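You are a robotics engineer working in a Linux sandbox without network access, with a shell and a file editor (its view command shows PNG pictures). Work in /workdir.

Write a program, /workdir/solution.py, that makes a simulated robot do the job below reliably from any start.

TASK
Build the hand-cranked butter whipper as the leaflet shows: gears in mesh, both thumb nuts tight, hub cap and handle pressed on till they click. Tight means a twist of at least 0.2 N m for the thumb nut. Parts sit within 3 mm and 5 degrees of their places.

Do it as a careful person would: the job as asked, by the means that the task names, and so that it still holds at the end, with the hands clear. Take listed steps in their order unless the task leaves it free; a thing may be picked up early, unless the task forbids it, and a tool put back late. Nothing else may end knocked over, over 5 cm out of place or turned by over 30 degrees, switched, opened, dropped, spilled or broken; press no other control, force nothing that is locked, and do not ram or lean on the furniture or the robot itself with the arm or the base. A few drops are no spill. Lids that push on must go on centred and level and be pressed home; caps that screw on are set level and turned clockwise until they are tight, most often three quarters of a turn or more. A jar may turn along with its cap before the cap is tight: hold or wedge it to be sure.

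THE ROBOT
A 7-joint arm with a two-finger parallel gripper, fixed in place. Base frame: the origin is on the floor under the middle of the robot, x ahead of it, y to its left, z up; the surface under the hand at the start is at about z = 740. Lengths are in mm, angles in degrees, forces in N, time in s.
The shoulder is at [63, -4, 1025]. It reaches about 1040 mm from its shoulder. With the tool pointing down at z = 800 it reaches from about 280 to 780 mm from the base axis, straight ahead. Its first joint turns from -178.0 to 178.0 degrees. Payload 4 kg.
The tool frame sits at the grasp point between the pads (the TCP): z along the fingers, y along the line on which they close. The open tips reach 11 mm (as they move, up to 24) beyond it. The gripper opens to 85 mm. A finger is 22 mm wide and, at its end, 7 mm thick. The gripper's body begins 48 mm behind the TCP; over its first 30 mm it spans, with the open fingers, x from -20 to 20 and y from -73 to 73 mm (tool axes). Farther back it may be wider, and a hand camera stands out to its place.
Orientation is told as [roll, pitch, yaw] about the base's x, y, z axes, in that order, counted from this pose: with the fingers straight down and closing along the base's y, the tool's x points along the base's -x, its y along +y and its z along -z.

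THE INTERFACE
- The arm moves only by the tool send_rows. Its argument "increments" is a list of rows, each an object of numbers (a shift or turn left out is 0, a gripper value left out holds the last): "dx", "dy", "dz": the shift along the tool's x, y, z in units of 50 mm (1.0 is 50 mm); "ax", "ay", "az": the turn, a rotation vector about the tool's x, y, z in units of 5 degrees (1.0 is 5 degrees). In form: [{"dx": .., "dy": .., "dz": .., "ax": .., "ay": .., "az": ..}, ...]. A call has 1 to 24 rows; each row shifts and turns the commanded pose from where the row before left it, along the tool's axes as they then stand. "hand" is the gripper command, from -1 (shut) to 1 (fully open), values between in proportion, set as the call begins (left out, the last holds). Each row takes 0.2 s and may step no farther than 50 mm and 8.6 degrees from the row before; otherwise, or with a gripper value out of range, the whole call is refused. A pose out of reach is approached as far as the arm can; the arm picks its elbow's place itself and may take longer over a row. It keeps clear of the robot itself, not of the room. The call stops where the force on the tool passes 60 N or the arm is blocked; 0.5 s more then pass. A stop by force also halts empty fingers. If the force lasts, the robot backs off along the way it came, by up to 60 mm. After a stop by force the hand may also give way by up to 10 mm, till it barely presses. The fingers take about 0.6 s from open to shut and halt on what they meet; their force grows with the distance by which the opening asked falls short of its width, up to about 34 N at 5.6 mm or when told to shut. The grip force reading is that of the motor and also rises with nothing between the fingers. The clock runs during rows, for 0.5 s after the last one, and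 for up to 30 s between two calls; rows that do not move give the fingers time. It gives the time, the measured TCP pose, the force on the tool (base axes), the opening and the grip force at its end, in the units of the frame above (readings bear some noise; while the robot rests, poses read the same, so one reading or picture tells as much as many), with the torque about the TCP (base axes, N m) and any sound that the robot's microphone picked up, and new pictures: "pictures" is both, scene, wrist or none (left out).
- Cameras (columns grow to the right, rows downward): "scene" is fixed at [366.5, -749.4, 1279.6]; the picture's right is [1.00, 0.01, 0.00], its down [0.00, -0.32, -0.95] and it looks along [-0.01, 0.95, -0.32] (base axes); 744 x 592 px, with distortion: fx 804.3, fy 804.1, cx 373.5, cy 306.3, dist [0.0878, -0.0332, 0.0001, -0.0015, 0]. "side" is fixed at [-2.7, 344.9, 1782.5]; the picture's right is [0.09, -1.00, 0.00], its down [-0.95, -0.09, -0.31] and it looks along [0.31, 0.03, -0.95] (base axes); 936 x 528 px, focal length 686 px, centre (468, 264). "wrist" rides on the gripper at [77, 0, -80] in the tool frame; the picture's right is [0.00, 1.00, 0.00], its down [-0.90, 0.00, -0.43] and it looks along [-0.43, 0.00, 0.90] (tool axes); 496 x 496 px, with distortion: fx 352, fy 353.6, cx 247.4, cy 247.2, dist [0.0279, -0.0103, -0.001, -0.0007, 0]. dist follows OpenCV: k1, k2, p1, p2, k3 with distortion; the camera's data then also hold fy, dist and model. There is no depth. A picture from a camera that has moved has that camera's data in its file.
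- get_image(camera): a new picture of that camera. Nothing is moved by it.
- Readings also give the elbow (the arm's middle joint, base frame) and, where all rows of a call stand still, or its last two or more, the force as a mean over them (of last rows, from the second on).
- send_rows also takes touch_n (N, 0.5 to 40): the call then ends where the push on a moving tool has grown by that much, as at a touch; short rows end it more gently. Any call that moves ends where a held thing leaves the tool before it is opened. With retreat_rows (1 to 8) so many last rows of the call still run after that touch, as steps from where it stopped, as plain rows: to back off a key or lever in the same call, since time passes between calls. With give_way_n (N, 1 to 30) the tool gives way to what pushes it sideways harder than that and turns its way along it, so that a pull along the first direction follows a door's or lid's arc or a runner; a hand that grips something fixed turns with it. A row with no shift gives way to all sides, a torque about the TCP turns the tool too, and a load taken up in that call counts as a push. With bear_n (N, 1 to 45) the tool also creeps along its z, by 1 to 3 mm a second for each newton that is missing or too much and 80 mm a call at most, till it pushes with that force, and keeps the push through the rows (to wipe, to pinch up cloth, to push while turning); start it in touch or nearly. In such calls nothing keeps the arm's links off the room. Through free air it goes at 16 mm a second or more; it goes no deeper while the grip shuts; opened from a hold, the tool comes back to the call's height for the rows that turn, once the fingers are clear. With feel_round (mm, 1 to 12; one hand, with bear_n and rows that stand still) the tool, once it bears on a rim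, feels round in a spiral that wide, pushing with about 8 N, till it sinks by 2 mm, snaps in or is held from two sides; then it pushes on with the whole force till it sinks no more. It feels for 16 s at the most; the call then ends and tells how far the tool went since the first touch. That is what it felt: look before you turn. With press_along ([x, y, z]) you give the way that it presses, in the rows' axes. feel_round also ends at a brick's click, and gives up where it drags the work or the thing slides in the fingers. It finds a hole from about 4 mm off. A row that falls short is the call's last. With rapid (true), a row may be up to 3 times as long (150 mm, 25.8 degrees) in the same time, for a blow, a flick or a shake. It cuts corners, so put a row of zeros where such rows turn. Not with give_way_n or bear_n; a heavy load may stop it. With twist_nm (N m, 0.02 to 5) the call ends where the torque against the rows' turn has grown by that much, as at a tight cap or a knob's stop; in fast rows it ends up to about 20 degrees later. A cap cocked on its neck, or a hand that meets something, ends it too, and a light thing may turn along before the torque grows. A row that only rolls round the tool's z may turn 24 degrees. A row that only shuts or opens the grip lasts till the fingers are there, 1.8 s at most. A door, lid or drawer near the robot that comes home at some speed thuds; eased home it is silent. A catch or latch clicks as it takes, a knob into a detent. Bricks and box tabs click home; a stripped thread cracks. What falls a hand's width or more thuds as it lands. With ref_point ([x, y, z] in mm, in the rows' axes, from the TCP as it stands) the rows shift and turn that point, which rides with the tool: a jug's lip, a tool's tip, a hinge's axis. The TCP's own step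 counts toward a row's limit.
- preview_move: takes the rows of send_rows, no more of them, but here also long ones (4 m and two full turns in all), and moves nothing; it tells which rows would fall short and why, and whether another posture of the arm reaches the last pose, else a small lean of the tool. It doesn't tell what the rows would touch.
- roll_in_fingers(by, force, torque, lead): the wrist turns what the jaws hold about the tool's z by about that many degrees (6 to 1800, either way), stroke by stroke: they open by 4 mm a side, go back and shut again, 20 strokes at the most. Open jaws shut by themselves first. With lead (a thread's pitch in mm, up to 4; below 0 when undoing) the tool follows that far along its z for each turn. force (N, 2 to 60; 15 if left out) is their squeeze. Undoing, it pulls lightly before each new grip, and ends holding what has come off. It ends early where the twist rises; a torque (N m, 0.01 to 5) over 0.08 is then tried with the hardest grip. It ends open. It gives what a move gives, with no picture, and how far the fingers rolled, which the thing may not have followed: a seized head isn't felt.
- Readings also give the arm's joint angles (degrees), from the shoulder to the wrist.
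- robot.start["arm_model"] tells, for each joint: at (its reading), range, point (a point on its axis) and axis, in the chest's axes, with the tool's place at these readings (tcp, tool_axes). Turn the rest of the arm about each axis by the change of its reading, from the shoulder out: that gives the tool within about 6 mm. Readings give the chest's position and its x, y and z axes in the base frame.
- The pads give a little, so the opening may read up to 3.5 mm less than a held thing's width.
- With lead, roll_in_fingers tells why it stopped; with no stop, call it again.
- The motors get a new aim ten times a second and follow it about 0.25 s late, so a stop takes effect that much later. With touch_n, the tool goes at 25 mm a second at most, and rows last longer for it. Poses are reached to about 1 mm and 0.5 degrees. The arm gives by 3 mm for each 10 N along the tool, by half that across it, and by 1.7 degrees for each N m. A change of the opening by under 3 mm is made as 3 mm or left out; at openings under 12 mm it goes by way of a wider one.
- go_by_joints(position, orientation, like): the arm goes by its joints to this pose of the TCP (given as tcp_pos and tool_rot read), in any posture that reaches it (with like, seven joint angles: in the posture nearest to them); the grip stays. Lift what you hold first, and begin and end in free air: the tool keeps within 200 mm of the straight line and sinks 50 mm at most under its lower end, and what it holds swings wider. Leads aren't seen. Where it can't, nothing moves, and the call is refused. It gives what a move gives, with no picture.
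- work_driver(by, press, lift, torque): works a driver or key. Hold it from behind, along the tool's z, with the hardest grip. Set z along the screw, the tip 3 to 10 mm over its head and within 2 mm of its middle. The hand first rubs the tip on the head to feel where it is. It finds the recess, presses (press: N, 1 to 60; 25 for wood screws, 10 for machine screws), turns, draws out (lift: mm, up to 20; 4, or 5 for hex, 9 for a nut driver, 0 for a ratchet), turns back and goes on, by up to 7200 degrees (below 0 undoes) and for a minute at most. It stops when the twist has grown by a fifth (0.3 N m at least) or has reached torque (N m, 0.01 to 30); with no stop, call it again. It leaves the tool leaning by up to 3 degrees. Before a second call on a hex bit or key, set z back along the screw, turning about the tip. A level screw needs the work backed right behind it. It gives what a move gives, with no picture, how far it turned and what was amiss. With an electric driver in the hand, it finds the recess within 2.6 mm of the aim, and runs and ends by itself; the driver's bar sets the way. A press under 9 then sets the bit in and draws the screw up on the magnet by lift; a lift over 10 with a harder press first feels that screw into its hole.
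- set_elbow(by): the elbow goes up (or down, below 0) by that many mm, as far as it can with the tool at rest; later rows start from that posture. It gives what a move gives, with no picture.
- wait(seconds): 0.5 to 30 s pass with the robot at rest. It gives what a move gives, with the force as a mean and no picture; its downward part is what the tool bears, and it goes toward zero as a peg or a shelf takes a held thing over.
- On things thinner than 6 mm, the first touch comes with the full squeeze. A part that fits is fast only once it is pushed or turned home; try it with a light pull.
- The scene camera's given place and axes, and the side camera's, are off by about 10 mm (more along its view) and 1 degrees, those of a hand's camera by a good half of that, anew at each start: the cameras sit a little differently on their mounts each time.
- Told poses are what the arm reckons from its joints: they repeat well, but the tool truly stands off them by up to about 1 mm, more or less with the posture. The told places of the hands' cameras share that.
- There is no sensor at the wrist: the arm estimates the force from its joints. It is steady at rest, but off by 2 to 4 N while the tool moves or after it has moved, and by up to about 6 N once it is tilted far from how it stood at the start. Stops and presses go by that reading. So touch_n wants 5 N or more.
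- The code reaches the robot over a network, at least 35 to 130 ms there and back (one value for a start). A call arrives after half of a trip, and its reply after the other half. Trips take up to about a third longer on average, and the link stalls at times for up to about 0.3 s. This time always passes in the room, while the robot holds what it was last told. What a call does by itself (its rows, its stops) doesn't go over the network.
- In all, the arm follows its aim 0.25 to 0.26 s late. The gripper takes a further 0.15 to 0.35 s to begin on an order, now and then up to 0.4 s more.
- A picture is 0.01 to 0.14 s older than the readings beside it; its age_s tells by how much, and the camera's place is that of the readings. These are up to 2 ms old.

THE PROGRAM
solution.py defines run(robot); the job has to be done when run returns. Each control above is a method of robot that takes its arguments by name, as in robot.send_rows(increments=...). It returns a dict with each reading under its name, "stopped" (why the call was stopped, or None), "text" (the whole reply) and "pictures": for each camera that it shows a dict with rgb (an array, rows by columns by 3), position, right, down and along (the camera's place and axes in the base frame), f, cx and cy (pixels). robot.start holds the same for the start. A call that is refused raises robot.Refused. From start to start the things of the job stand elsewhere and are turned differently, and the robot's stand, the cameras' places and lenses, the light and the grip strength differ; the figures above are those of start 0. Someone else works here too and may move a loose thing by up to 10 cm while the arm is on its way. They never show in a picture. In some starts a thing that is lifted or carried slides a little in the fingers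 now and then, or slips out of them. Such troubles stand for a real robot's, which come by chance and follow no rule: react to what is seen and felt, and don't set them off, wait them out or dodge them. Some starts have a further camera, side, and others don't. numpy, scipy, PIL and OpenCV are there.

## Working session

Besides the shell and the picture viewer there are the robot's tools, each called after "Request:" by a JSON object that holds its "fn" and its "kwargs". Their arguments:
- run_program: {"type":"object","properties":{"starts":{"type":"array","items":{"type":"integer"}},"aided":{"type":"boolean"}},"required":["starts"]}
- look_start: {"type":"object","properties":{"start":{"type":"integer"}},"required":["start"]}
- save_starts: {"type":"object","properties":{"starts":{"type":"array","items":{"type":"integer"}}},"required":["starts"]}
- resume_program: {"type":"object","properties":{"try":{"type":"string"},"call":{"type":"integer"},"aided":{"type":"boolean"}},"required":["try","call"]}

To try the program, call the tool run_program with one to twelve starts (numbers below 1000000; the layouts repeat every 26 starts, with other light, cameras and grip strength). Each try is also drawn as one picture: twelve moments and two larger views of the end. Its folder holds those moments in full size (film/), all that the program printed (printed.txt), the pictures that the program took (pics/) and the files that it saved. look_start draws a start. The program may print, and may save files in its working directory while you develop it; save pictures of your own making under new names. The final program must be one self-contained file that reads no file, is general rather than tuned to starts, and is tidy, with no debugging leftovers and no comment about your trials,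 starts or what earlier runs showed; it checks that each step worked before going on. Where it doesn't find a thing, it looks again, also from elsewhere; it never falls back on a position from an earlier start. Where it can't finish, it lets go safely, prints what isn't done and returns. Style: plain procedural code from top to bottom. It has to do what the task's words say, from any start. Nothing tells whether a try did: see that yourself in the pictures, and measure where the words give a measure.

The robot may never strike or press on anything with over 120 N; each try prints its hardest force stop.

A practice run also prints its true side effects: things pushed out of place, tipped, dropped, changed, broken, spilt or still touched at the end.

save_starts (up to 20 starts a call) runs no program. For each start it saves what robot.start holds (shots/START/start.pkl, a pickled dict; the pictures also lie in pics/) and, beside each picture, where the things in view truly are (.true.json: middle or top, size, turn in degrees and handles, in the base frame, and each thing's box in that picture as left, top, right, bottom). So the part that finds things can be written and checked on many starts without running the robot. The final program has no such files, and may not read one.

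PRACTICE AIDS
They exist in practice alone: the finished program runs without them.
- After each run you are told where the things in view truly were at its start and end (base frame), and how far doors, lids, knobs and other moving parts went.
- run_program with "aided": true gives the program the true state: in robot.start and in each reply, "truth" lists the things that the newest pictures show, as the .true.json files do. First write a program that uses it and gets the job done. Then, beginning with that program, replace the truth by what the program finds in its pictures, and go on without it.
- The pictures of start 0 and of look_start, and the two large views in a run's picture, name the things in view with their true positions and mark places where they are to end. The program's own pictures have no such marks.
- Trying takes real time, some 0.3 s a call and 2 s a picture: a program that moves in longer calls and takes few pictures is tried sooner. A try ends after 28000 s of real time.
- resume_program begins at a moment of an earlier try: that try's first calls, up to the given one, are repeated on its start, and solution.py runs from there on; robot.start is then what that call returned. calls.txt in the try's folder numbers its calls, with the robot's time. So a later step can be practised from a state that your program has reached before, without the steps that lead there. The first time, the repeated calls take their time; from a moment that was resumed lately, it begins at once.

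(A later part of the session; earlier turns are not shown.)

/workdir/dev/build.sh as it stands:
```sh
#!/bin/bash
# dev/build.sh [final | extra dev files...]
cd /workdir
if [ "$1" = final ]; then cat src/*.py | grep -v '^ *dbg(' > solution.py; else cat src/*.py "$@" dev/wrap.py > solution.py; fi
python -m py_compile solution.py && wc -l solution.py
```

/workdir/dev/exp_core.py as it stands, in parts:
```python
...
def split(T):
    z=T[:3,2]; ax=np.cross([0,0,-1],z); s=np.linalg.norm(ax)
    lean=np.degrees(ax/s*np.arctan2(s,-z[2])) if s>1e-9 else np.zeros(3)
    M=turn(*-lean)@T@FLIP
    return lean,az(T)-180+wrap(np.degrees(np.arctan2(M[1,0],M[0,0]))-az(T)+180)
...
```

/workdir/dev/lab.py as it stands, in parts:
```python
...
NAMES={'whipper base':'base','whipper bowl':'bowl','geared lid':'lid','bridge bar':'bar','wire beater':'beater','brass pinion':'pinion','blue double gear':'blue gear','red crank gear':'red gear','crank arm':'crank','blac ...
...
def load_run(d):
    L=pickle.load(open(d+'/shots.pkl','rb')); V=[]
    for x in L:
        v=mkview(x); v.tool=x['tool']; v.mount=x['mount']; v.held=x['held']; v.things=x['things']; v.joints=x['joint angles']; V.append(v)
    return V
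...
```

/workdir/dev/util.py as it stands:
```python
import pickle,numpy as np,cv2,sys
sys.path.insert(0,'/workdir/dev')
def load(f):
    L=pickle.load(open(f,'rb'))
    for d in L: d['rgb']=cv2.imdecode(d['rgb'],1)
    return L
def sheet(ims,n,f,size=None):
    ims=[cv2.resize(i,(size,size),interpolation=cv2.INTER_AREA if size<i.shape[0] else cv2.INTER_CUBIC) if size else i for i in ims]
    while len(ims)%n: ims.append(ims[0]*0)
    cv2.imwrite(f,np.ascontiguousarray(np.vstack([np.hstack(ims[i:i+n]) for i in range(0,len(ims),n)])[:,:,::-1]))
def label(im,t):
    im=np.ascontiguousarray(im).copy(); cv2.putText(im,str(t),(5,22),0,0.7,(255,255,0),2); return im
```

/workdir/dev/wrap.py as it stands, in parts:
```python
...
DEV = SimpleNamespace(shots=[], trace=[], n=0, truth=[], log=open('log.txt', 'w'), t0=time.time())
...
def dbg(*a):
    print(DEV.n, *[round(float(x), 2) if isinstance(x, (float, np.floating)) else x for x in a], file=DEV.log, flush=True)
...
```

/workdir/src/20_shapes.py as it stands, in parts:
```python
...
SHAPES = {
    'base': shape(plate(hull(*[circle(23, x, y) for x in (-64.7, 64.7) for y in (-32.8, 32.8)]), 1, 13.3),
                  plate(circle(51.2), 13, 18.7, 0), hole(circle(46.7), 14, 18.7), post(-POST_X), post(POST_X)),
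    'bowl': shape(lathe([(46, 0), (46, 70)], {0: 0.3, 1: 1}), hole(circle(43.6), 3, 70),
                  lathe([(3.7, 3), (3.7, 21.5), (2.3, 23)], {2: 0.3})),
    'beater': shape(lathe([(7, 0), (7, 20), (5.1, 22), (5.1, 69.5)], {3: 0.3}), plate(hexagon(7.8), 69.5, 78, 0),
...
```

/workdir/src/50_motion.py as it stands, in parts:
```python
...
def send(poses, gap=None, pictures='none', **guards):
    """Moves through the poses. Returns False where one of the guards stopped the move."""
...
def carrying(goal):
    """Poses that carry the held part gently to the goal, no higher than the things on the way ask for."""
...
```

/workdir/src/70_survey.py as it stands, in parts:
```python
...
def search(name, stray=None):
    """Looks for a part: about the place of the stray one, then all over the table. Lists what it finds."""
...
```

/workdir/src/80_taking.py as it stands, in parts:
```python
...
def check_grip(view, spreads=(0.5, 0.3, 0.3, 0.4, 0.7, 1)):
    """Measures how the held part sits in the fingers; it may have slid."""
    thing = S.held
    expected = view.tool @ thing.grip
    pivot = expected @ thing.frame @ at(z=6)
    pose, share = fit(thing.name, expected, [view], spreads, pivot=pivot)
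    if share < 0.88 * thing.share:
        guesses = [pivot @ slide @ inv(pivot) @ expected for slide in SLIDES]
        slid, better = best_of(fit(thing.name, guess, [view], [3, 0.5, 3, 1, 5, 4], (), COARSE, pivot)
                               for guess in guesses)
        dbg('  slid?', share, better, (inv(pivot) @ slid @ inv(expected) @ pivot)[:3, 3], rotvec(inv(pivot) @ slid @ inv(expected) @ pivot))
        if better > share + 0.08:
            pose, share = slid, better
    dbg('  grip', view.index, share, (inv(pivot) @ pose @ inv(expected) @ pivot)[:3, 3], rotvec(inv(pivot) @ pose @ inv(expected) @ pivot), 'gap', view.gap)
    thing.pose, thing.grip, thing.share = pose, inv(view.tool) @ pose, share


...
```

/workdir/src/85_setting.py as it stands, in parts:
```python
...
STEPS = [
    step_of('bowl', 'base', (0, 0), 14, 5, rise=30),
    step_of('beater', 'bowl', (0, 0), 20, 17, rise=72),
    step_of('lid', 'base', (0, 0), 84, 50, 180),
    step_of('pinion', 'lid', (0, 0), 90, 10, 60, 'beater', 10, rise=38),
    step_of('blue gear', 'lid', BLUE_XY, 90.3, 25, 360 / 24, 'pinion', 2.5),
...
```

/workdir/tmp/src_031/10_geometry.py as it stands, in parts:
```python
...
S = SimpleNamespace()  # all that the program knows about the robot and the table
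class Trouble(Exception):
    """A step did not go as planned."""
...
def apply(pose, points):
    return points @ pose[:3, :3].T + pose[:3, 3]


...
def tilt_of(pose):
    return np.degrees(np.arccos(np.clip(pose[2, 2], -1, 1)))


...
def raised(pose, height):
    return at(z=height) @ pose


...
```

```bash
cd /workdir && for r in runs/03[125]_*; do echo -n "$r: "; sed -n '/STEP 13/,$p' $r/log.txt | grep -E "lowered|seated" | awk '{ if ($2=="lowered") l=$5" (n"$3")"; else printf "%s | seated %s %s %s %s %s ;; ", l, $3,$4,$5,$6,$7 }' | cut -c1-170; echo; done; python - <<'EOF'
import glob,re,collections
D=collections.defaultdict(list)
for f in glob.glob('runs/03[25]_*/log.txt'):
    st=None
    for l in open(f):
        m=re.search(r'==== STEP (\d+) (.*) clock',l)
        if m: st=m.group(1)+m.group(2)
        m=re.search(r'seated (\S+)',l)
        if m: D[st].append(float(m.group(1)))
for k,v in D.items(): print(k,sorted(v)[:5])
EOF
```

```text
runs/031_start100: 0.02 (n0) | seated 0.5 [-0.2 -0.4 0.5] 0.0 ;; 0.02 (n0) | seated 0.51 [ 0.2 -0.3 -0.8] ;; 

runs/031_start102: 5.35 (n0) | seated 0.38 [-0.9 0.1 2.1] 0.0 ;; 5.35 (n0) | seated 0.37 [-0.4 -0.1 1.3] 0.0 ;; 

runs/031_start103: 2.34 (n0) | seated 0.5 [ 0.3 -0.4 0.9] ;; 2.34 (n0) | seated 0.45 [-0.2 -0.1 -0.3] 0.0 ;; 

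runs/031_start79: -0.85 (n0) | seated 0.45 [-0.4 0.9 0.8] 0.0 ;; -0.85 (n0) | seated 0.47 [ 0. -0.1 -0.4] ;; 

runs/031_start83: -2.06 (n0) | seated 0.48 [-0.4 -1. 1.1] 0.0 ;; -2.06 (n0) | seated 0.54 [-0.3 -0.5 0.6] 0.0 ;; 

runs/031_start87: 0.24 (n4) | seated 0.49 [-1.1 0.6 0.8] 0.0 ;; 0.24 (n4) | seated 0.49 [-0.1 0.2 -0.6] 0.0 ;; 

runs/031_start89: 0.52 (n0) | seated 0.5 [-0. 0.1 0.9] 0.0 ;; 0.52 (n0) | seated 0.53 [-0.2 0.6 0.6] 0.0 ;; 

runs/031_start90: 
runs/032_start106: 7.84 (n0) | seated 0.49 [-0.3 -0.3 -0.7] 0.0 ;; 7.84 (n0) | seated 0.48 [-0.4 -0.3 -0.9] 0.0 ;; 

runs/032_start108: 1.48 (n1) | seated 0.41 [ 1.1 -0.8 1.1] ;; 1.48 (n1) | seated 0.44 [ 0.9 -0.4 0.5] ;; 

runs/032_start111: 1.71 (n0) | seated 0.5 [-0. -0.2 -0.4] 0.0 ;; 1.71 (n0) | seated 0.52 [ 0.1 -0.3 -1.4] ;; 

runs/032_start116: 0.57 (n0) | seated 0.43 [-1.1 0.4 1. ] ;; 0.57 (n0) | seated 0.47 [-0.5 0.3 0.2] 0.0 ;; 

runs/032_start117: -0.22 (n0) | seated 0.51 [-0.5 -0.6 1.1] 0.0 ;; -0.22 (n0) | seated 0.52 [-0. 0.2 0.1] 0.0 ;; 

runs/032_start118: -1.76 (n0) | seated 0.43 [ 0.4 -0.7 1. ;; -1.76 (n0) | seated 0.46 [ 0.2 -0.3 -0.6] ;; 

runs/032_start123: 2.09 (n11) | seated 0.51 [-0.2 0.1 0.2] 0.0 ;; 2.09 (n11) | seated 0.51 [-0.1 0. -1.2] 0.0 ;; 

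runs/032_start127: 0.28 (n0) | seated 0.44 [0.3 0.2 0.6] 0.0 ;; 0.28 (n0) | seated 0.45 [-0. -0.1 -0.8] 0.0 ;; 

runs/035_start133: -1.16 (n0) | seated 0.52 [ 0.1 -0.6 0.6] ;; -1.16 (n0) | seated 0.5 [-0.1 -0.3 -0.8] 0.0 ;; 

runs/035_start136: 7.55 (n6) | seated 0.24 [-0.3 -0.1 -0.4] 0.0 ;; 7.55 (n6) | seated 0.54 [ 0.9 -1.1 3. ;; 

runs/035_start138: -0.6 (n0) | seated 0.51 [ 0.3 -0. 0. ;; -0.6 (n0) | seated 0.5 [-0.3 0.3 -0.9] 0.0 ;; 

runs/035_start140: -0.84 (n0) | seated 0.51 [-0. 1. 1.1] 0.0 ;; -0.84 (n0) | seated 0.55 [-0.1 0.2 -0.4] 0.0 ;; 

runs/035_start145: 0.46 (n0) | seated 0.47 [-0.9 0.1 1.1] 0.0 ;; 0.46 (n0) | seated 0.46 [-0.3 -0.1 -0. ] ;; 

runs/035_start146: 2.29 (n0) | seated 0.47 [-0.6 -0.3 0.8] 0.0 ;; 2.29 (n0) | seated 0.46 [ 0. -0.4 -0.2] ;; 

runs/035_start147: 3.2 (n0) | seated 0.47 [ 0.4 -0.1 1.1] ;; 3.2 (n0) | seated 0.45 [-0.4 0.1 0.2] 0.0 ;; 

runs/035_start148: -0.16 (n0) | seated 0.48 [-0.7 0.3 1. ] ;; -0.16 (n0) | seated 0.5 [0.2 0.2 0. ] ;; 

0bowl [0.7, 0.7, 0.71, 0.72, 0.76]
1beater [0.56, 0.62, 0.65, 0.66, 0.66]
2lid [0.77, 0.79, 0.82, 0.83, 0.83]
3pinion [0.7, 0.72, 0.73, 0.76, 0.76]
4blue gear [0.72, 0.74, 0.76, 0.77, 0.79]
5red gear [0.66, 0.69, 0.7, 0.72, 0.73]
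6sleeve [0.76, 0.78, 0.78, 0.79, 0.81]
7sleeve [0.66, 0.7, 0.71, 0.74, 0.76]
8bar [0.6, 0.65, 0.67, 0.69, 0.69]
9nut [0.67, 0.67, 0.69, 0.72, 0.72]
10nut [0.64, 0.68, 0.72, 0.73, 0.74]
11crank [0.65, 0.68, 0.68, 0.69, 0.7]
12cap [0.46, 0.46, 0.47, 0.47, 0.52]
13handle [0.24, 0.41, 0.43, 0.43, 0.44]
```

```bash
cd /workdir && python dev/ov.py runs/035_start136 91 92 94 94r >/dev/null 2>&1; cat dev/ov.py
```

```text
exec(open('/workdir/dev/lab.py').read())
# ov.py RUN idx.. : overlay of what the program believes AFTER that picture (next shot's state) -> tmp/a.jpg
V=load_run('/workdir/runs/'+sys.argv[1]); ims=[]; z=2
for a in sys.argv[2:]:
    raw=a.endswith('r'); i=int(a.rstrip('r')); v=V[i]; w=V[min(i+1,len(V)-1)]; S.mount=w.mount
    items=[(n,p) for n,p,b in w.things if n!='leaflet' and not(v.held and n==v.held[0] and not b)]
    if v.held: items.append((v.held[0],v.tool@(w.held[1] if w.held else v.held[1])))
    im=overlay(v,[] if raw else items,[(SHAPES[n],p) for n,p in items],z)
    ims.append(label(im,f'{i} {v.tag}'))
sheet(ims,2,'/workdir/tmp/a.jpg')
```

View /workdir/tmp/a.jpg

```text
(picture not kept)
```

```bash
cd /workdir && python dev/ov.py 035_start136 91 93 87 94 && python -c "
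import cv2; a=cv2.imread('tmp/a.jpg'); cv2.imwrite('tmp/a.jpg',cv2.resize(a,None,fx=.75,fy=.75,interpolation=cv2.INTER_AREA))"
```

```text
(no output)
```

View /workdir/tmp/a.jpg

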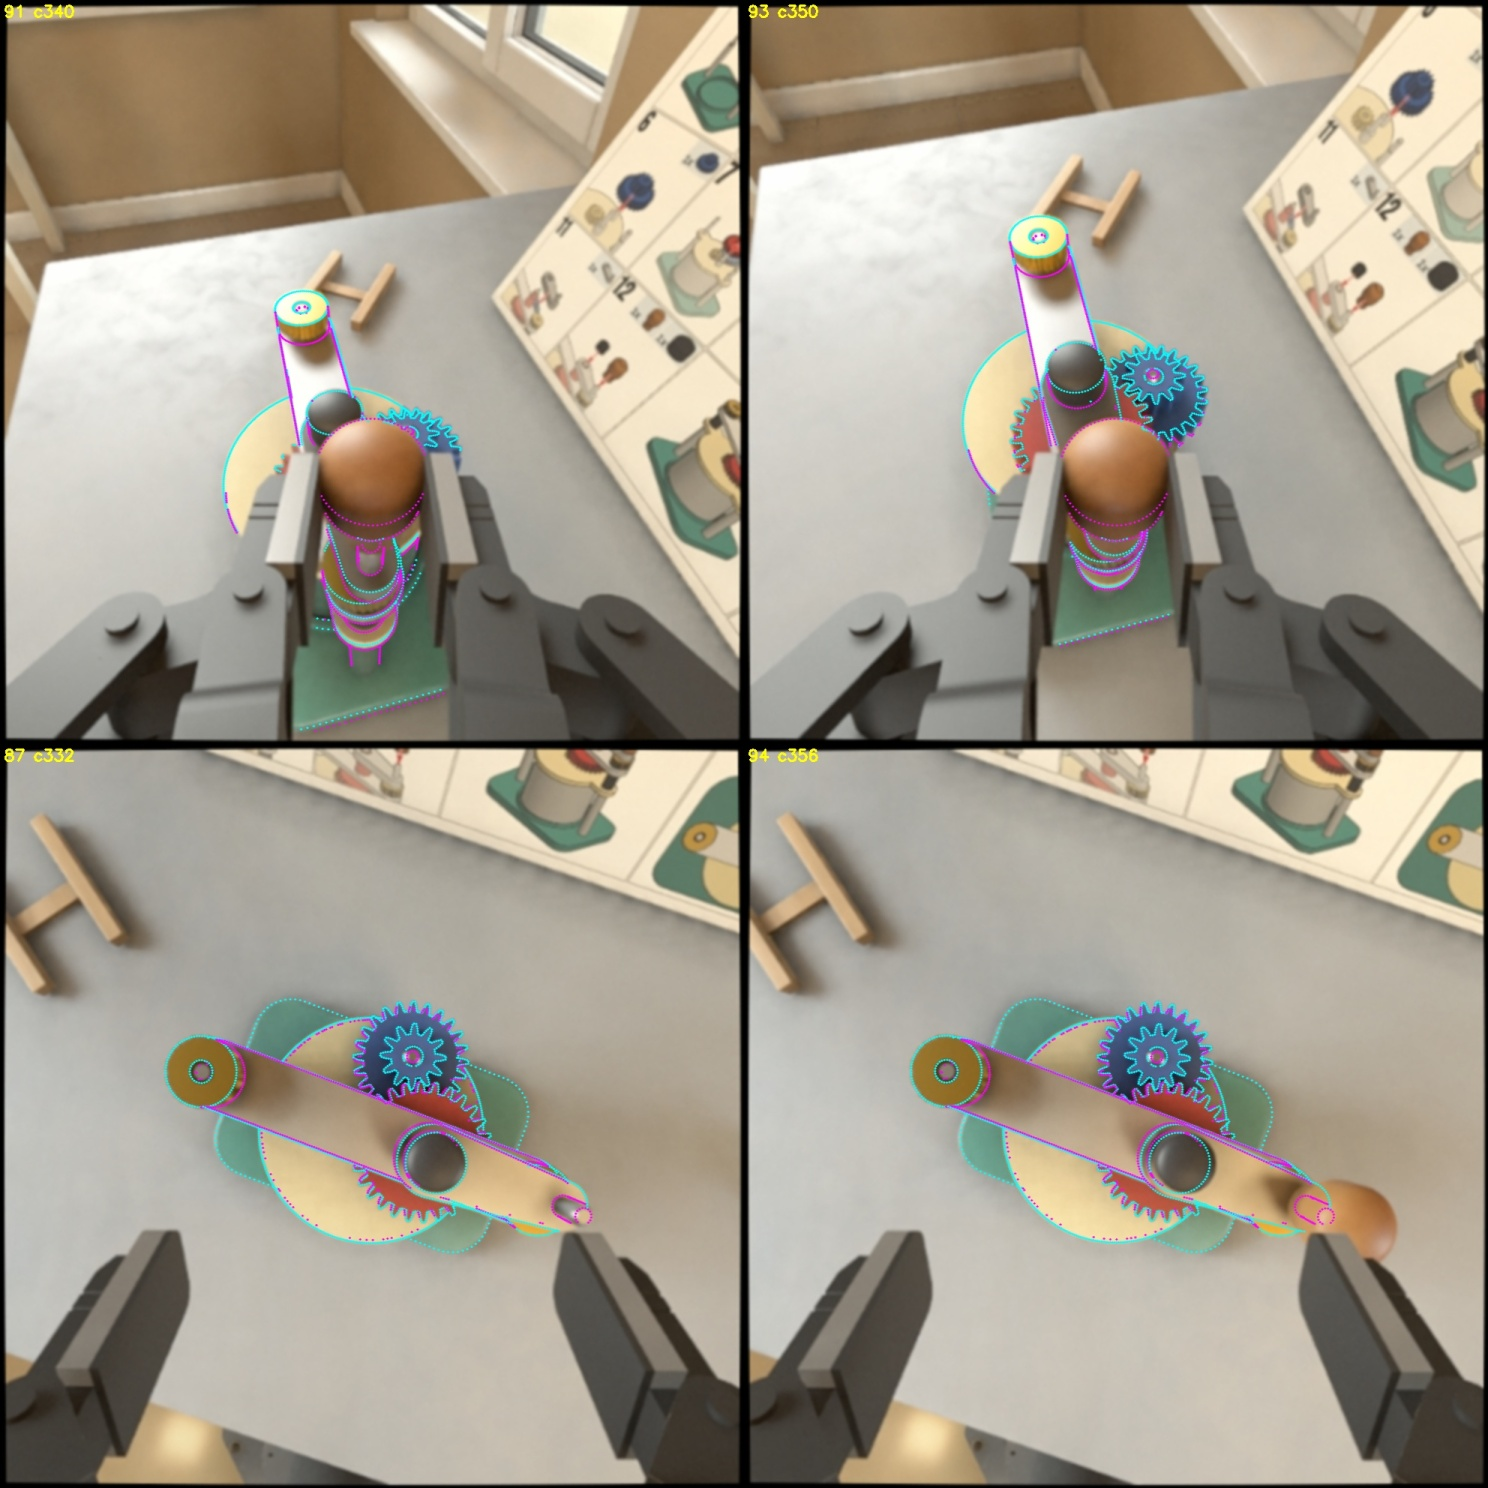

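```bash
cd /workdir && cat > tmp/g1.py <<'EOF'
exec(open('/workdir/dev/lab.py').read())
import re
INV={v:k for k,v in NAMES.items()}
for r in sys.argv[1:]:
    L=open(r+'/log.txt').read().split('\n'); V=None
    for i,l in enumerate(L):
        m=re.search(r'slid\? (\S+) (\S+) (.*)',l)
        if m and float(m.group(2))>float(m.group(1))+0.075:
            k=int(re.search(r'grip (\d+)',L[i+1]).group(1))
            V=V or load_run(r); v=V[k]; w=V[k+1]; n=v.held[0]
            T=[t for t in v.truth or [] if t['name']==INV[n]]
            old=v.tool@v.held[1]; new=v.tool@w.held[1] if w.held else [p for nn,p,b in w.things if nn==n][0]
            f=SHAPES[n].skin; mid=(f.min(0)+f.max(0))/2
            t=min(T,key=lambda t:norm(np.array(t['centre'])-apply(old,mid))) if T else None
            print(r[5:],n,k,m.group(1),m.group(2),m.group(3),'| tilt old %.0f new %s true'%(tilt_of(old),'%.0f'%tilt_of(new) if w.held else '?'),t and t.get('tilt',0),'pos err old',t and apply(old,mid)-t['centre'],'new',t and w.held and apply(new,mid)-t['centre'])
EOF
python tmp/g1.py runs/031* runs/032* runs/035* | cut -c1-220
```

```text
031_start102 handle 95 0.53 0.66 [-0.4 -0.   0.2] [-0.   4.1 -0. ] | tilt old 0 new ? true 1 pos err old [-0.27  0.83 -1.17] new None
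031_start103 handle 89 0.66 0.8 [0.  0.2 0.7] [ 0.  -0.6 -1.3] | tilt old 90 new ? true 90 pos err old [-1.32 -0.01  0.08] new None
031_start83 blue gear 41 0.27 0.78 [ 1.7 -0.4  2.7] [ 0.   2.2 -0. ] | tilt old 0 new 2 true 2 pos err old [-0.34  0.81 -3.02] new [-1.25 -0.35 -0.32]
032_start108 bowl 49 0.31 0.61 [-0.8 -0.3 -1.6] [-0.4  0.1  0. ] | tilt old 0 new 1 true 0 pos err old [ 0.69 -1.14 -0.14] new [ 0.47 -0.2  -2.02]
032_start108 beater 54 0.42 0.52 [ 0.1 -0.3 -1.1] [-0.5  0.5  0.3] | tilt old 0 new 1 true 0 pos err old [ 0.33 -6.85  0.51] new [-0.14 -6.71 -0.66]
032_start108 lid 60 0.4 0.71 [-0.2 -0.  -3.1] [ 0.5 -1.8  0.2] | tilt old 0 new ? true 2 pos err old [-0.1   0.43  3.43] new None
032_start118 nut 73 0.19 0.69 [-0.1 -0.  -3.5] [ 0.2 -0.1  0. ] | tilt old 0 new ? true 1 pos err old [-0.53 -2.89  3.99] new None
032_start118 crank 79 0.71 0.86 [ 0.1  0.1 -0.1] [-0.1  3.3 -0.5] | tilt old 0 new ? true 4 pos err old [-0.04 -0.65  2.16] new None
032_start127 bowl 21 0.33 0.51 [-0.7  0.4 -0.6] [ 0.  -0.8 -0. ] | tilt old 0 new 1 true 0 pos err old [-1.27 -1.76 -0.66] new [-0.74 -1.4  -1.29]
035_start133 red gear 52 0.28 0.77 [ 0.1 -0.  -0.1] [ 0.1  0.1 -3.1] | tilt old 0 new ? true 1 pos err old [ 0.59  0.18 -0.21] new None
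035_start133 handle 94 0.48 0.69 [-0.1 -0.4  0.7] [-0.1  2.  -0.1] | tilt old 90 new 88 true 90 pos err old [ 0.15 -1.19 -0.6 ] new [-0.34 -0.89 -0.15]
035_start136 bowl 21 0.28 0.5 [-0.8 -0.3 -0.4] [-0.2 -0.6  0. ] | tilt old 0 new 1 true 0 pos err old [ 1.73 -0.23 -0.1 ] new [ 1.25  0.25 -0.6 ]
035_start136 handle 91 0.52 0.61 [-0.6 -0.2  0.6] [-0. 11. -0.] | tilt old 0 new 11 true 0 pos err old [0.25 1.32 0.29] new [-0.06  1.56  1.32]
035_start146 bowl 21 0.39 0.66 [-0.7 -0.7 -1.5] [-0.3  0.1 -0. ] | tilt old 0 new 0 true 0 pos err old [ 0.63 -0.37 -0.69] new [ 0.01  0.57 -2.46]
035_start146 beater 26 0.46 0.63 [ 0.1 -0.6 -9. ] [-0.5 -1.  -0.6] | tilt old 0 new 1 true 1 pos err old [-7.11  4.07  8.73] new [-7.77  3.59 -0.24]
035_start146 pinion 37 0.22 0.75 [ 1.5 -0.   2.4] [ 0.  -0.7 -0.1] | tilt old 0 new ? true 0 pos err old [ 0.38  1.26 -4.27] new None
035_start146 blue gear 42 0.28 0.71 [ 1.2 -0.   2.3] [-0.1  4.5 -0. ] | tilt old 0 new ? true 4 pos err old [ 0.98  2.41 -2.86] new None
035_start146 nut 68 0.19 0.71 [ 2.3 -0.  -5.4] [ 0.1 -3.4 -0. ] | tilt old 0 new 3 true 0 pos err old [0.26 0.83 2.87] new [-0.96 -1.21 -2.47]
035_start146 handle 100 0.49 0.7 [ 1.7 -0.1 -1. ] [-0.   2.2  0. ] | tilt old 0 new ? true 1 pos err old [-0.13  1.69  0.57] new None
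```

```bash
cd /workdir && sed -i 's/if better > share + 0.08:/if better > share + 0.14:/' src/80_taking.py && grep -l "left the tool\|slipped" runs/*/log.txt && python - <<'EOF'
import pickle,glob,re
for f in glob.glob('runs/*/log.txt'):
    s=open(f).read()
    m=re.search(r'(\d+) TROUBLE (.*) it slipped',s)
    if m:
        n=int(m.group(1)); T=pickle.load(open(f.replace('log.txt','trace.pkl'),'rb'))
        print(f,m.group(2)); 
        for t in T[n-1:n+1]: print('   ',t['clock'],t['tcp_pos'],t['finger_gap'],t['stopped'])
        print('   ',[l for l in s.split('\n') if 'found again' in l or 'thud' in l])
EOF
```

```text
runs/030_start64/log.txt
runs/030_start73/log.txt
runs/031_start103/log.txt
runs/035_start146/log.txtTraceback (most recent call last):
  File "<stdin>", line 6, in <module>
FileNotFoundError: [Errno 2] No such file or directory: 'runs/030_start64/trace.pkl'
```

```bash
cd /workdir && for r in 030_start64 030_start73 031_start103 035_start146; do echo == $r; grep -B3 -A5 "left the tool\|slipped" runs/$r/log.txt | cut -c1-170 | head -14; done
```

```text
== 030_start64
195 nut plan 7.17 [733.1 111.7 811.5] lean 0.0 rolls -54.42 -0.15
196   confirm nut 70 0.75 [-0.3 -0.5  0.1] 0.0
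199   around 71 left 0.55 0.67 [0.1 0.8 0.1] [1.  0.9 0.8]
201    STOPPED stopped in row 4: the held thing left the tool; the commanded pose is now the measured one
201 TROUBLE nut it slipped out of the fingers
204   whipper 72 0.73 [0.3 0.1 0. ] -0.05
207 found again nut [728.  100.7 739.9] from [732.8 111.2 740. ]
207 nut plan 5.99 [728.  100.7 811.6] lean 0.0 rolls -8.57 -0.13
208   confirm nut 76 0.75 [-0.3 -0.1  0.3] 0.0
211   around 77 left -0.35 0.68 [0.2 0.2 0.1] [0.7 0.4 0.2]
== 030_start73
308   confirm crank 81 0.72 [-0.7  0.2  0.5] -0.21
311   around 82 left 0.72 0.69 [ 0.1 -0.1  0. ] [0.1 0.8 1.1]
313   grip 83 0.85 [ 0.1  0.2 -0.1] [ 0.  -0.   0.4] gap 28.1
314    STOPPED stopped in row 6: the held thing left the tool; the commanded pose is now the measured one
314    heard thud
314 TROUBLE crank it slipped out of the fingers
315    heard thud
315   whipper 84 0.73 [-0.1  0.1  0. ] 0.0
318 found again crank [867.8  58.  740. ] from [505.6 264.1 775.1]
318   stopover [456. 458.] 80.73
318   detour 262.86 283.93
== 031_start103
317   around 88 left 0.35 0.77 [-0.6 -0.1  0.2] [-0.4 -0.1  0.4]
319   slid? 0.66 0.8 [0.  0.2 0.7] [ 0.  -0.6 -1.3]
319   grip 89 0.8 [0.  0.2 0.7] [ 0.  -0.6 -1.3] gap 25.2
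320    STOPPED stopped in row 19: the held thing left the tool; the commanded pose is now the measured one
320 TROUBLE handle it slipped out of the fingers
323   whipper 90 0.72 [ 0.6 -0.2  0. ] -0.05
326 found again handle [466.4 465.2 753. ] from [425.2 334.  789. ]
326   stopover [540. 282.] 100.0
326   detour 261.11 63.09
326 handle plan 63.09 [483.8 460.7 819.9] lean 25.89 rolls 108.1 -11.65
== 035_start146
301   confirm crank 79 0.86 [0.1 1.  0.3] -0.18
304   around 80 left -0.21 0.8 [-0.  -0.5 -0.1] [ 0.4 -0.3  0. ]
306   grip 81 0.72 [ 0.2 -0.6 -0.1] [0.1 0.  0.3] gap 28.1
307    STOPPED stopped in row 10: the held thing left the tool; the commanded pose is now the measured one
307 TROUBLE crank it slipped out of the fingers
310   whipper 82 0.75 [0.1 0.2 0. ] -0.03
313 found again crank [444.6 430.2 739.9] from [464.2 379.5 775.6]
313 crank plan 14.74 [444.1 430.2 811.9] lean 8.0 rolls -35.08 -96.84
314   confirm crank 86 0.7 [ 0.7 -0.2  0.1] -0.15
317   around 87 left -0.49 0.72 [ 0.4  0.2 -0. ] [0.  0.7 0.1]
```

```bash
cd /workdir && cat > dev/x_drop.py <<'EOF'


# ================================================================ DEV ONLY: parts are let fall on the way
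import os, random, json
def _plan():
    for i, p in enumerate(json.load(open('/workdir/tmp/drop_plans.json'))):
        try: os.mkdir(f'/workdir/tmp/drop_lock/{i}'); return p
        except FileExistsError: pass
PLAN = _plan(); DROPS = {}
STEPS[:] = [s for i, s in enumerate(STEPS) if i <= PLAN['last'] and i not in PLAN.get('skip', [])]
def tighten(nut): pass
_line_up = line_up
def line_up(step, seat, height):
    key = (step.name, step.spot)
    if height == step.rise and step.name in PLAN['parts'] and DROPS.get(key, 0) < PLAN['times']:
        DROPS[key] = DROPS.get(key, 0) + 1
        poses = carrying(raised(seat @ inv(S.held.grip), height)); k = random.randrange(int(PLAN.get('from', 0) * len(poses)) + 1, len(poses) - 1)
        send(poses[:k]); thing = S.held; p = S.tool @ thing.grip
        send(poses[k:k + 2], thing.gap + 8); thing.lost, S.held = True, None
        T = S.robot.get_image(camera='scene').get('truth') or []
        dbg('DROP', step.name, f'{k}/{len(poses)}', 'from', (inv(S.base.pose) @ p)[:3, 3], 'tilt', tilt_of(p), 'shot', len(DEV.shots), 'truth',
            [(apply(inv(S.base.pose), np.array(t['centre'])).round(), t.get('tilt', 0)) for t in T if NAMES.get(t['name']) == step.name])
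        raise Trouble('it slipped out of the fingers')
    return _line_up(step, seat, height)
EOF
cat > tmp/drop_plans.json <<'EOF'
[{"parts":["bowl","beater","lid"],"times":2,"last":2},
 {"parts":["beater","lid","pinion"],"times":2,"last":3},
 {"parts":["lid","pinion","blue gear"],"times":2,"last":4},
 {"parts":["pinion","blue gear","red gear"],"times":2,"last":5},
 {"parts":["red gear","sleeve","bar"],"times":2,"last":8},
 {"parts":["bar","nut"],"times":2,"last":10},
 {"parts":["crank","cap","handle"],"times":2,"last":13,"skip":[9,10]},
 {"parts":["cap","handle"],"times":3,"last":13,"skip":[9,10]}]
EOF
rm -rf tmp/drop_lock; mkdir tmp/drop_lock; dev/build.sh dev/x_drop.py
```

```text
1651 solution.py
```

Request:
{"fn": "run_program", "kwargs": {"starts": [150,151,152,153,154,155,156,157], "aided": true}}

```text
start 150: the program ran to its end; ended at 667 s after 280 calls; force stops 0; side effects: none; picture: runs/038_start150/film.png
truly, at the start (base frame, mm): whipper base middle [388.0, 520.0, 807.0], turned -43.0 degrees; whipper bowl middle [169.0, 606.0, 775.0], turned 71.0 degrees; geared lid middle [235.0, 830.0, 767.0], turned -98.0 degrees; bridge bar middle [683.0, 323.0, 755.0], turned 33.0 degrees; wire beater middle [384.0, 701.0, 780.0], turned 78.0 degrees; brass pinion middle [594.0, 179.0, 745.0], turned -54.0 degrees; blue double gear middle [514.0, 343.0, 751.0], turned -36.0 degrees; red crank gear middle [554.0, 457.0, 767.0], turned -47.0 degrees; crank arm middle [273.0, 454.0, 753.0], turned 2.0 degrees; black spacer sleeve middle [354.0, 412.0, 753.0], turned -81.0 degrees; black spacer sleeve middle [432.0, 264.0, 753.0], turned 26.0 degrees; thumb nut middle [478.0, 409.0, 746.0], turned 106.0 degrees; thumb nut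 middle [561.0, 218.0, 746.0], turned -169.0 degrees; black hub cap middle [628.0, 356.0, 746.0], turned -85.0 degrees; wooden crank handle middle [400.0, 303.0, 753.0], turned -64.0 degrees; bar rest middle [683.0, 323.0, 746.0], turned -57.0 degrees
truly, at the end (base frame, mm): whipper base middle [388.0, 520.0, 807.0], turned -43.0 degrees; whipper bowl middle [389.0, 520.0, 789.0], turned 84.0 degrees; geared lid middle [389.0, 520.0, 844.0], turned -42.0 degrees; bridge bar middle [389.0, 519.0, 859.0], turned -43.0 degrees; wire beater middle [386.0, 516.0, 800.0], turned 60.0 degrees; brass pinion middle [389.0, 520.0, 835.0], turned -59.0 degrees; blue double gear middle [416.0, 543.0, 842.0], turned -26.0 degrees; red crank gear middle [406.0, 503.0, 870.0], turned -43.0 degrees; crank arm middle [425.0, 487.0, 891.0], turned -43.0 degrees; black spacer sleeve middle [438.0, 473.0, 843.0], turned 38.0 degrees; black spacer sleeve middle [338.0, 565.0, 843.0], turned 57.0 degrees; thumb nut middle [478.0, 409.0, 746.0], turned 106.0 degrees; thumb nut middle [561.0, 218.0, 746.0], turned -169.0 degrees; black hub cap middle [407.0, 503.0, 896.0], turned -102.0 degrees; wooden crank handle middle [445.0, 468.0, 903.0], turned 67.0 degrees; whipper leaflet middle [619.0, 707.0, 873.0], turned -44.0 degrees
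bowl: it is no longer where it was
cap: it slipped out of the fingers
cap: it slipped out of the fingers
cap: it slipped out of the fingers
handle: it slipped out of the fingers
handle: it slipped out of the fingers
handle: it slipped out of the fingers
calls 274 pics 129 real 941 clock 667.2

start 151: the program ran to its end; ended at 410 s after 176 calls; force stops 0; side effects: none; picture: runs/038_start151/film.png
truly, at the start (base frame, mm): whipper base middle [600.0, 275.0, 807.0], turned -90.0 degrees; whipper bowl middle [469.0, 377.0, 775.0], turned -9.0 degrees; geared lid middle [564.0, 580.0, 772.0], turned -2.0 degrees; bridge bar middle [630.0, -40.0, 755.0], turned -11.0 degrees; wire beater middle [709.0, 409.0, 780.0], turned -180.0 degrees; brass pinion middle [615.0, 138.0, 745.0], turned 154.0 degrees; blue double gear middle [448.0, 156.0, 751.0], turned 70.0 degrees; red crank gear middle [718.0, 203.0, 767.0], turned 31.0 degrees; crank arm middle [495.0, 246.0, 753.0], turned -124.0 degrees; black spacer sleeve middle [741.0, 52.0, 753.0], turned 171.0 degrees; black spacer sleeve middle [607.0, 76.0, 753.0], turned -139.0 degrees; thumb nut middle [625.0, -136.0, 746.0], turned 114.0 degrees; thumb nut middle [509.0, -13.0, 746.0], turned 77.0 degrees; black hub cap middle [427.0, 274.0, 746.0], turned -46.0 degrees; wooden crank handle middle [641.0, 427.0, 753.0], turned -67.0 degrees; copper onion dome middle [490.0, -175.0, 780.0], turned -90.0 degrees
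truly, at the end (base frame, mm): whipper base middle [600.0, 275.0, 807.0], turned -90.0 degrees; whipper bowl middle [601.0, 275.0, 789.0], turned -11.0 degrees; geared lid middle [601.0, 275.0, 844.0], turned -90.0 degrees; bridge bar middle [630.0, -40.0, 755.0], turned -11.0 degrees; wire beater middle [605.0, 273.0, 800.0], turned 150.0 degrees; brass pinion middle [601.0, 275.0, 835.0], turned -150.0 degrees; blue double gear middle [636.0, 270.0, 842.0], turned 55.0 degrees; red crank gear middle [601.0, 252.0, 870.0], turned -29.0 degrees; crank arm middle [495.0, 246.0, 753.0], turned -124.0 degrees; black spacer sleeve middle [741.0, 52.0, 753.0], turned 171.0 degrees; black spacer sleeve middle [602.0, 321.0, 843.0], turned -118.0 degrees; thumb nut middle [625.0, -136.0, 746.0], turned 114.0 degrees; thumb nut middle [509.0, -13.0, 746.0], turned 77.0 degrees; black hub cap middle [427.0, 274.0, 746.0], turned -46.0 degrees; wooden crank handle middle [641.0, 427.0, 753.0], turned -67.0 degrees
red gear: it slipped out of the fingers
red gear: it slipped out of the fingers
sleeve: it slipped out of the fingers
sleeve: it slipped out of the fingers
Stopped (the sleeve is nowhere to be seen). Not done: sleeve, sleeve, bar
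calls 172 pics 105 real 596 clock 409.5

start 152: the program ran to its end; ended at 455 s after 183 calls; force stops 0; side effects: none; picture: runs/038_start152/film.png
truly, at the start (base frame, mm): whipper base middle [380.0, 609.0, 807.0], turned -133.0 degrees; whipper bowl middle [91.0, 632.0, 775.0], turned 40.0 degrees; geared lid middle [216.0, 745.0, 772.0], turned -131.0 degrees; bridge bar middle [731.0, 360.0, 755.0], turned 27.0 degrees; wire beater middle [183.0, 559.0, 780.0], turned 33.0 degrees; brass pinion middle [379.0, 405.0, 745.0], turned 172.0 degrees; blue double gear middle [332.0, 350.0, 751.0], turned -4.0 degrees; red crank gear middle [554.0, 431.0, 767.0], turned -123.0 degrees; crank arm middle [538.0, 253.0, 753.0], turned -53.0 degrees; black spacer sleeve middle [288.0, 427.0, 753.0], turned 25.0 degrees; black spacer sleeve middle [644.0, 288.0, 753.0], turned -57.0 degrees; thumb nut middle [416.0, 277.0, 746.0], turned 111.0 degrees; thumb nut middle [541.0, 138.0, 746.0], turned -70.0 degrees; black hub cap middle [330.0, 480.0, 746.0], turned -118.0 degrees; wooden crank handle middle [412.0, 474.0, 753.0], turned -133.0 degrees; copper onion dome middle [647.0, 117.0, 780.0], turned -45.0 degrees
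truly, at the end (base frame, mm): whipper base middle [380.0, 609.0, 807.0], turned -133.0 degrees; whipper bowl middle [380.0, 609.0, 789.0], turned 9.0 degrees; geared lid middle [380.0, 610.0, 844.0], turned -133.0 degrees; bridge bar middle [380.0, 609.0, 859.0], turned -133.0 degrees; wire beater middle [376.0, 608.0, 800.0], turned 16.0 degrees; brass pinion middle [381.0, 610.0, 835.0], turned -164.0 degrees; blue double gear middle [403.0, 581.0, 842.0], turned 71.0 degrees; red crank gear middle [364.0, 592.0, 870.0], turned -72.0 degrees; crank arm middle [408.0, 494.0, 752.0], turned 63.0 degrees; black spacer sleeve middle [333.0, 560.0, 843.0], turned -4.0 degrees; black spacer sleeve middle [427.0, 659.0, 843.0], turned -27.0 degrees; thumb nut middle [416.0, 277.0, 746.0], turned 111.0 degrees; thumb nut middle [541.0, 138.0, 746.0], turned -70.0 degrees; black hub cap middle [330.0, 480.0, 746.0], turned -118.0 degrees; wooden crank handle middle [519.0, 374.0, 753.0], turned 137.0 degrees; lid rest middle [220.0, 729.0, 746.0], turned -34.0 degrees
crank: it slipped out of the fingers
Stopped (the crank is nowhere to be seen). Not done: crank, cap, handle
calls 182 pics 104 real 704 clock 455.1

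start 153: the program ran to its end; ended at 207 s after 85 calls; force stops 0; side effects: none; picture: runs/038_start153/film.png
truly, at the start (base frame, mm): whipper base middle [366.0, 459.0, 807.0], turned 38.0 degrees; whipper bowl middle [158.0, 495.0, 775.0], turned -54.0 degrees; geared lid middle [151.0, 688.0, 772.0], turned 55.0 degrees; bridge bar middle [690.0, 413.0, 755.0], turned 78.0 degrees; wire beater middle [315.0, 634.0, 780.0], turned -51.0 degrees; brass pinion middle [487.0, 175.0, 745.0], turned -117.0 degrees; blue double gear middle [230.0, 382.0, 751.0], turned -159.0 degrees; red crank gear middle [482.0, 350.0, 767.0], turned 3.0 degrees; crank arm middle [417.0, 298.0, 753.0], turned -28.0 degrees; black spacer sleeve middle [527.0, 116.0, 753.0], turned -32.0 degrees; black spacer sleeve middle [564.0, 145.0, 753.0], turned -71.0 degrees; thumb nut middle [713.0, 244.0, 746.0], turned -94.0 degrees; thumb nut middle [631.0, 209.0, 746.0], turned -53.0 degrees; black hub cap middle [576.0, 249.0, 746.0], turned 147.0 degrees; wooden crank handle middle [413.0, 597.0, 753.0], turned -103.0 degrees; copper onion dome middle [612.0, 81.0, 780.0], turned -45.0 degrees
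truly, at the end (base frame, mm): whipper base middle [366.0, 459.0, 807.0], turned 38.0 degrees; whipper bowl middle [366.0, 459.0, 789.0], turned -85.0 degrees; geared lid middle [248.0, 591.0, 752.0], turned 7.0 degrees; bridge bar middle [690.0, 413.0, 755.0], turned 78.0 degrees; wire beater middle [363.0, 464.0, 800.0], turned -60.0 degrees; brass pinion middle [487.0, 175.0, 745.0], turned -117.0 degrees; blue double gear middle [230.0, 382.0, 751.0], turned -159.0 degrees; red crank gear middle [482.0, 350.0, 767.0], turned 3.0 degrees; crank arm middle [417.0, 298.0, 753.0], turned -28.0 degrees; black spacer sleeve middle [527.0, 116.0, 753.0], turned -32.0 degrees; black spacer sleeve middle [564.0, 145.0, 753.0], turned -71.0 degrees; thumb nut middle [713.0, 244.0, 746.0], turned -94.0 degrees; thumb nut middle [631.0, 209.0, 746.0], turned -53.0 degrees; black hub cap middle [576.0, 249.0, 746.0], turned 147.0 degrees; wooden crank handle middle [413.0, 597.0, 753.0], turned -103.0 degrees; lid rest middle [150.0, 688.0, 746.0], turned -35.0 degrees
lid: it slipped out of the fingers
Stopped (the lid is nowhere to be seen). Not done: lid, pinion, blue gear
calls 84 pics 64 real 354 clock 206.6

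start 154: the program ran to its end; ended at 619 s after 253 calls; force stops 0; side effects: none; picture: runs/038_start154/film.png
truly, at the start (base frame, mm): whipper base middle [451.0, 526.0, 807.0], turned 7.0 degrees; whipper bowl middle [196.0, 548.0, 775.0], turned 44.0 degrees; geared lid middle [137.0, 687.0, 772.0], turned 55.0 degrees; bridge bar middle [720.0, 336.0, 755.0], turned 30.0 degrees; wire beater middle [290.0, 627.0, 780.0], turned -94.0 degrees; brass pinion middle [245.0, 445.0, 745.0], turned 51.0 degrees; blue double gear middle [574.0, 211.0, 751.0], turned -137.0 degrees; red crank gear middle [619.0, 440.0, 767.0], turned -20.0 degrees; crank arm middle [299.0, 756.0, 753.0], turned 33.0 degrees; black spacer sleeve middle [445.0, 331.0, 753.0], turned 101.0 degrees; black spacer sleeve middle [682.0, 400.0, 753.0], turned -34.0 degrees; thumb nut middle [451.0, 204.0, 746.0], turned -58.0 degrees; thumb nut middle [567.0, 358.0, 746.0], turned 100.0 degrees; black hub cap middle [566.0, 103.0, 746.0], turned 174.0 degrees; wooden crank handle middle [335.0, 420.0, 753.0], turned 45.0 degrees; copper onion dome middle [647.0, 117.0, 780.0], turned -45.0 degrees
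truly, at the end (base frame, mm): whipper base middle [451.0, 526.0, 807.0], turned 7.0 degrees; whipper bowl middle [451.0, 526.0, 789.0], turned 15.0 degrees; geared lid middle [451.0, 526.0, 845.0], turned -173.0 degrees; bridge bar middle [451.0, 525.0, 859.0], turned -173.0 degrees; wire beater middle [452.0, 530.0, 800.0], turned -105.0 degrees; brass pinion middle [451.0, 526.0, 836.0], turned 18.0 degrees; blue double gear middle [450.0, 490.0, 842.0], turned -96.0 degrees; red crank gear middle [427.0, 523.0, 870.0], turned 5.0 degrees; crank arm middle [299.0, 756.0, 753.0], turned 33.0 degrees; black spacer sleeve middle [519.0, 534.0, 843.0], turned 115.0 degrees; black spacer sleeve middle [383.0, 517.0, 843.0], turned 115.0 degrees; thumb nut middle [518.0, 535.0, 876.0], turned -39.0 degrees; thumb nut middle [430.0, 494.0, 859.0], turned 20.0 degrees; black hub cap middle [566.0, 103.0, 746.0], turned 174.0 degrees; wooden crank handle middle [335.0, 420.0, 753.0], turned 45.0 degrees; lid rest middle [136.0, 687.0, 746.0], turned -34.0 degrees
bar: it slipped out of the fingers
bar: it slipped out of the fingers
nut: it slipped out of the fingers
nut: it slipped out of the fingers
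nut: it slipped out of the fingers
nut: it slipped out of the fingers
Stopped (the nut is nowhere to be seen). Not done: nut
calls 247 pics 139 real 842 clock 618.9

start 155: the program ran to its end; ended at 145 s after 63 calls; force stops 0; side effects: none; picture: runs/038_start155/film.png
truly, at the start (base frame, mm): whipper base middle [444.0, 567.0, 807.0], turned -40.0 degrees; whipper bowl middle [156.0, 654.0, 775.0], turned -47.0 degrees; geared lid middle [278.0, 831.0, 772.0], turned 46.0 degrees; bridge bar middle [562.0, 464.0, 755.0], turned 45.0 degrees; wire beater middle [315.0, 647.0, 780.0], turned -136.0 degrees; brass pinion middle [302.0, 555.0, 745.0], turned 48.0 degrees; blue double gear middle [261.0, 508.0, 751.0], turned -59.0 degrees; red crank gear middle [690.0, 357.0, 767.0], turned 107.0 degrees; crank arm middle [355.0, 762.0, 753.0], turned 73.0 degrees; black spacer sleeve middle [494.0, 283.0, 753.0], turned -23.0 degrees; black spacer sleeve middle [385.0, 457.0, 753.0], turned -33.0 degrees; thumb nut middle [449.0, 419.0, 746.0], turned 21.0 degrees; thumb nut middle [546.0, 260.0, 746.0], turned -20.0 degrees; black hub cap middle [562.0, 311.0, 746.0], turned 95.0 degrees; wooden crank handle middle [444.0, 334.0, 753.0], turned -3.0 degrees
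truly, at the end (base frame, mm): whipper base middle [444.0, 567.0, 807.0], turned -40.0 degrees; whipper bowl middle [294.0, 664.0, 775.0], turned 3.0 degrees; geared lid middle [278.0, 831.0, 772.0], turned 46.0 degrees; bridge bar middle [562.0, 464.0, 755.0], turned 45.0 degrees; wire beater middle [358.0, 705.0, 780.0], turned -170.0 degrees; brass pinion middle [302.0, 555.0, 745.0], turned 48.0 degrees; blue double gear middle [261.0, 508.0, 751.0], turned -59.0 degrees; red crank gear middle [690.0, 357.0, 767.0], turned 107.0 degrees; crank arm middle [355.0, 764.0, 753.0], turned 74.0 degrees; black spacer sleeve middle [494.0, 283.0, 753.0], turned -23.0 degrees; black spacer sleeve middle [385.0, 457.0, 753.0], turned -33.0 degrees; thumb nut middle [449.0, 419.0, 746.0], turned 21.0 degrees; thumb nut middle [546.0, 260.0, 746.0], turned -20.0 degrees; black hub cap middle [562.0, 311.0, 746.0], turned 95.0 degrees; wooden crank handle middle [444.0, 334.0, 753.0], turned -3.0 degrees
bowl: it slipped out of the fingers
Stopped (the bowl is nowhere to be seen). Not done: bowl, beater, lid
calls 62 pics 54 real 255 clock 144.7

start 156: the program ran to its end; ended at 392 s after 168 calls; force stops 0; side effects: wh twin on the floor; picture: runs/038_start156/film.png
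truly, at the start (base frame, mm): whipper base middle [305.0, 546.0, 807.0], turned -129.0 degrees; whipper bowl middle [53.0, 608.0, 775.0], turned 44.0 degrees; geared lid middle [148.0, 766.0, 772.0], turned 36.0 degrees; bridge bar middle [603.0, 305.0, 755.0], turned 43.0 degrees; wire beater middle [233.0, 653.0, 780.0], turned 28.0 degrees; brass pinion middle [408.0, 498.0, 745.0], turned -136.0 degrees; blue double gear middle [287.0, 360.0, 751.0], turned 127.0 degrees; red crank gear middle [383.0, 277.0, 767.0], turned -106.0 degrees; crank arm middle [273.0, 722.0, 753.0], turned -48.0 degrees; black spacer sleeve middle [472.0, 201.0, 753.0], turned 69.0 degrees; black spacer sleeve middle [475.0, 267.0, 753.0], turned 85.0 degrees; thumb nut middle [424.0, 217.0, 746.0], turned 47.0 degrees; thumb nut middle [479.0, 398.0, 746.0], turned 141.0 degrees; black hub cap middle [517.0, 360.0, 746.0], turned 102.0 degrees; wooden crank handle middle [504.0, 481.0, 753.0], turned 101.0 degrees; bar rest middle [603.0, 305.0, 746.0], turned -47.0 degrees
truly, at the end (base frame, mm): whipper base middle [305.0, 546.0, 807.0], turned -129.0 degrees; whipper bowl middle [305.0, 547.0, 789.0], turned 14.0 degrees; geared lid middle [305.0, 547.0, 844.0], turned -129.0 degrees; bridge bar middle [603.0, 305.0, 755.0], turned 43.0 degrees; wire beater middle [301.0, 549.0, 800.0], turned -29.0 degrees; brass pinion middle [304.0, 548.0, 835.0], turned 151.0 degrees; blue double gear middle [969.0, 83.0, 26.0], turned 45.0 degrees; red crank gear middle [383.0, 277.0, 767.0], turned -106.0 degrees; crank arm middle [273.0, 722.0, 753.0], turned -48.0 degrees; black spacer sleeve middle [472.0, 201.0, 753.0], turned 69.0 degrees; black spacer sleeve middle [475.0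, 267.0, 753.0], turned 85.0 degrees; thumb nut middle [424.0, 217.0, 746.0], turned 47.0 degrees; thumb nut middle [479.0, 398.0, 746.0], turned 141.0 degrees; black hub cap middle [517.0, 360.0, 746.0], turned 102.0 degrees; wooden crank handle middle [504.0, 481.0, 753.0], turned 101.0 degrees; lid rest middle [148.0, 766.0, 746.0], turned -54.0 degrees
pinion: it slipped out of the fingers
pinion: it slipped out of the fingers
blue gear: it slipped out of the fingers
blue gear: it slipped out of the fingers
Stopped (the blue gear is nowhere to be seen). Not done: blue gear, red gear
calls 165 pics 98 real 610 clock 392.2

start 157: the program ran to its end; ended at 171 s after 73 calls; force stops 0; side effects: none; picture: runs/038_start157/film.png
truly, at the start (base frame, mm): whipper base middle [291.0, 526.0, 807.0], turned -137.0 degrees; whipper bowl middle [87.0, 518.0, 775.0], turned 116.0 degrees; geared lid middle [59.0, 755.0, 772.0], turned 48.0 degrees; bridge bar middle [534.0, 327.0, 755.0], turned 44.0 degrees; wire beater middle [166.0, 683.0, 780.0], turned 135.0 degrees; brass pinion middle [215.0, 323.0, 745.0], turned 16.0 degrees; blue double gear middle [457.0, 220.0, 751.0], turned 61.0 degrees; red crank gear middle [422.0, 442.0, 767.0], turned 141.0 degrees; crank arm middle [169.0, 424.0, 753.0], turned 179.0 degrees; black spacer sleeve middle [222.0, 591.0, 753.0], turned 133.0 degrees; black spacer sleeve middle [611.0, 319.0, 753.0], turned -111.0 degrees; thumb nut middle [340.0, 331.0, 746.0], turned 7.0 degrees; thumb nut middle [312.0, 198.0, 746.0], turned 153.0 degrees; black hub cap middle [462.0, 330.0, 746.0], turned 43.0 degrees; wooden crank handle middle [266.0, 289.0, 753.0], turned -77.0 degrees
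truly, at the end (base frame, mm): whipper base middle [291.0, 526.0, 807.0], turned -137.0 degrees; whipper bowl middle [291.0, 527.0, 789.0], turned 101.0 degrees; geared lid middle [59.0, 755.0, 772.0], turned 48.0 degrees; bridge bar middle [534.0, 327.0, 755.0], turned 44.0 degrees; wire beater middle [185.0, 685.0, 764.0], turned -52.0 degrees; brass pinion middle [215.0, 323.0, 745.0], turned 16.0 degrees; blue double gear middle [457.0, 220.0, 751.0], turned 61.0 degrees; red crank gear middle [422.0, 442.0, 767.0], turned 141.0 degrees; crank arm middle [169.0, 424.0, 753.0], turned 179.0 degrees; black spacer sleeve middle [224.0, 576.0, 753.0], turned 126.0 degrees; black spacer sleeve middle [611.0, 319.0, 753.0], turned -111.0 degrees; thumb nut middle [340.0, 331.0, 746.0], turned 7.0 degrees; thumb nut middle [312.0, 198.0, 746.0], turned 153.0 degrees; black hub cap middle [462.0, 330.0, 746.0], turned 43.0 degrees; wooden crank handle middle [266.0, 289.0, 753.0], turned -77.0 degrees; whipper leaflet middle [435.0, 728.0, 873.0], turned -44.0 degrees
beater: it slipped out of the fingers
Stopped (the beater is nowhere to be seen). Not done: beater, lid, pinion
calls 72 pics 59 real 298 clock 170.9
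```

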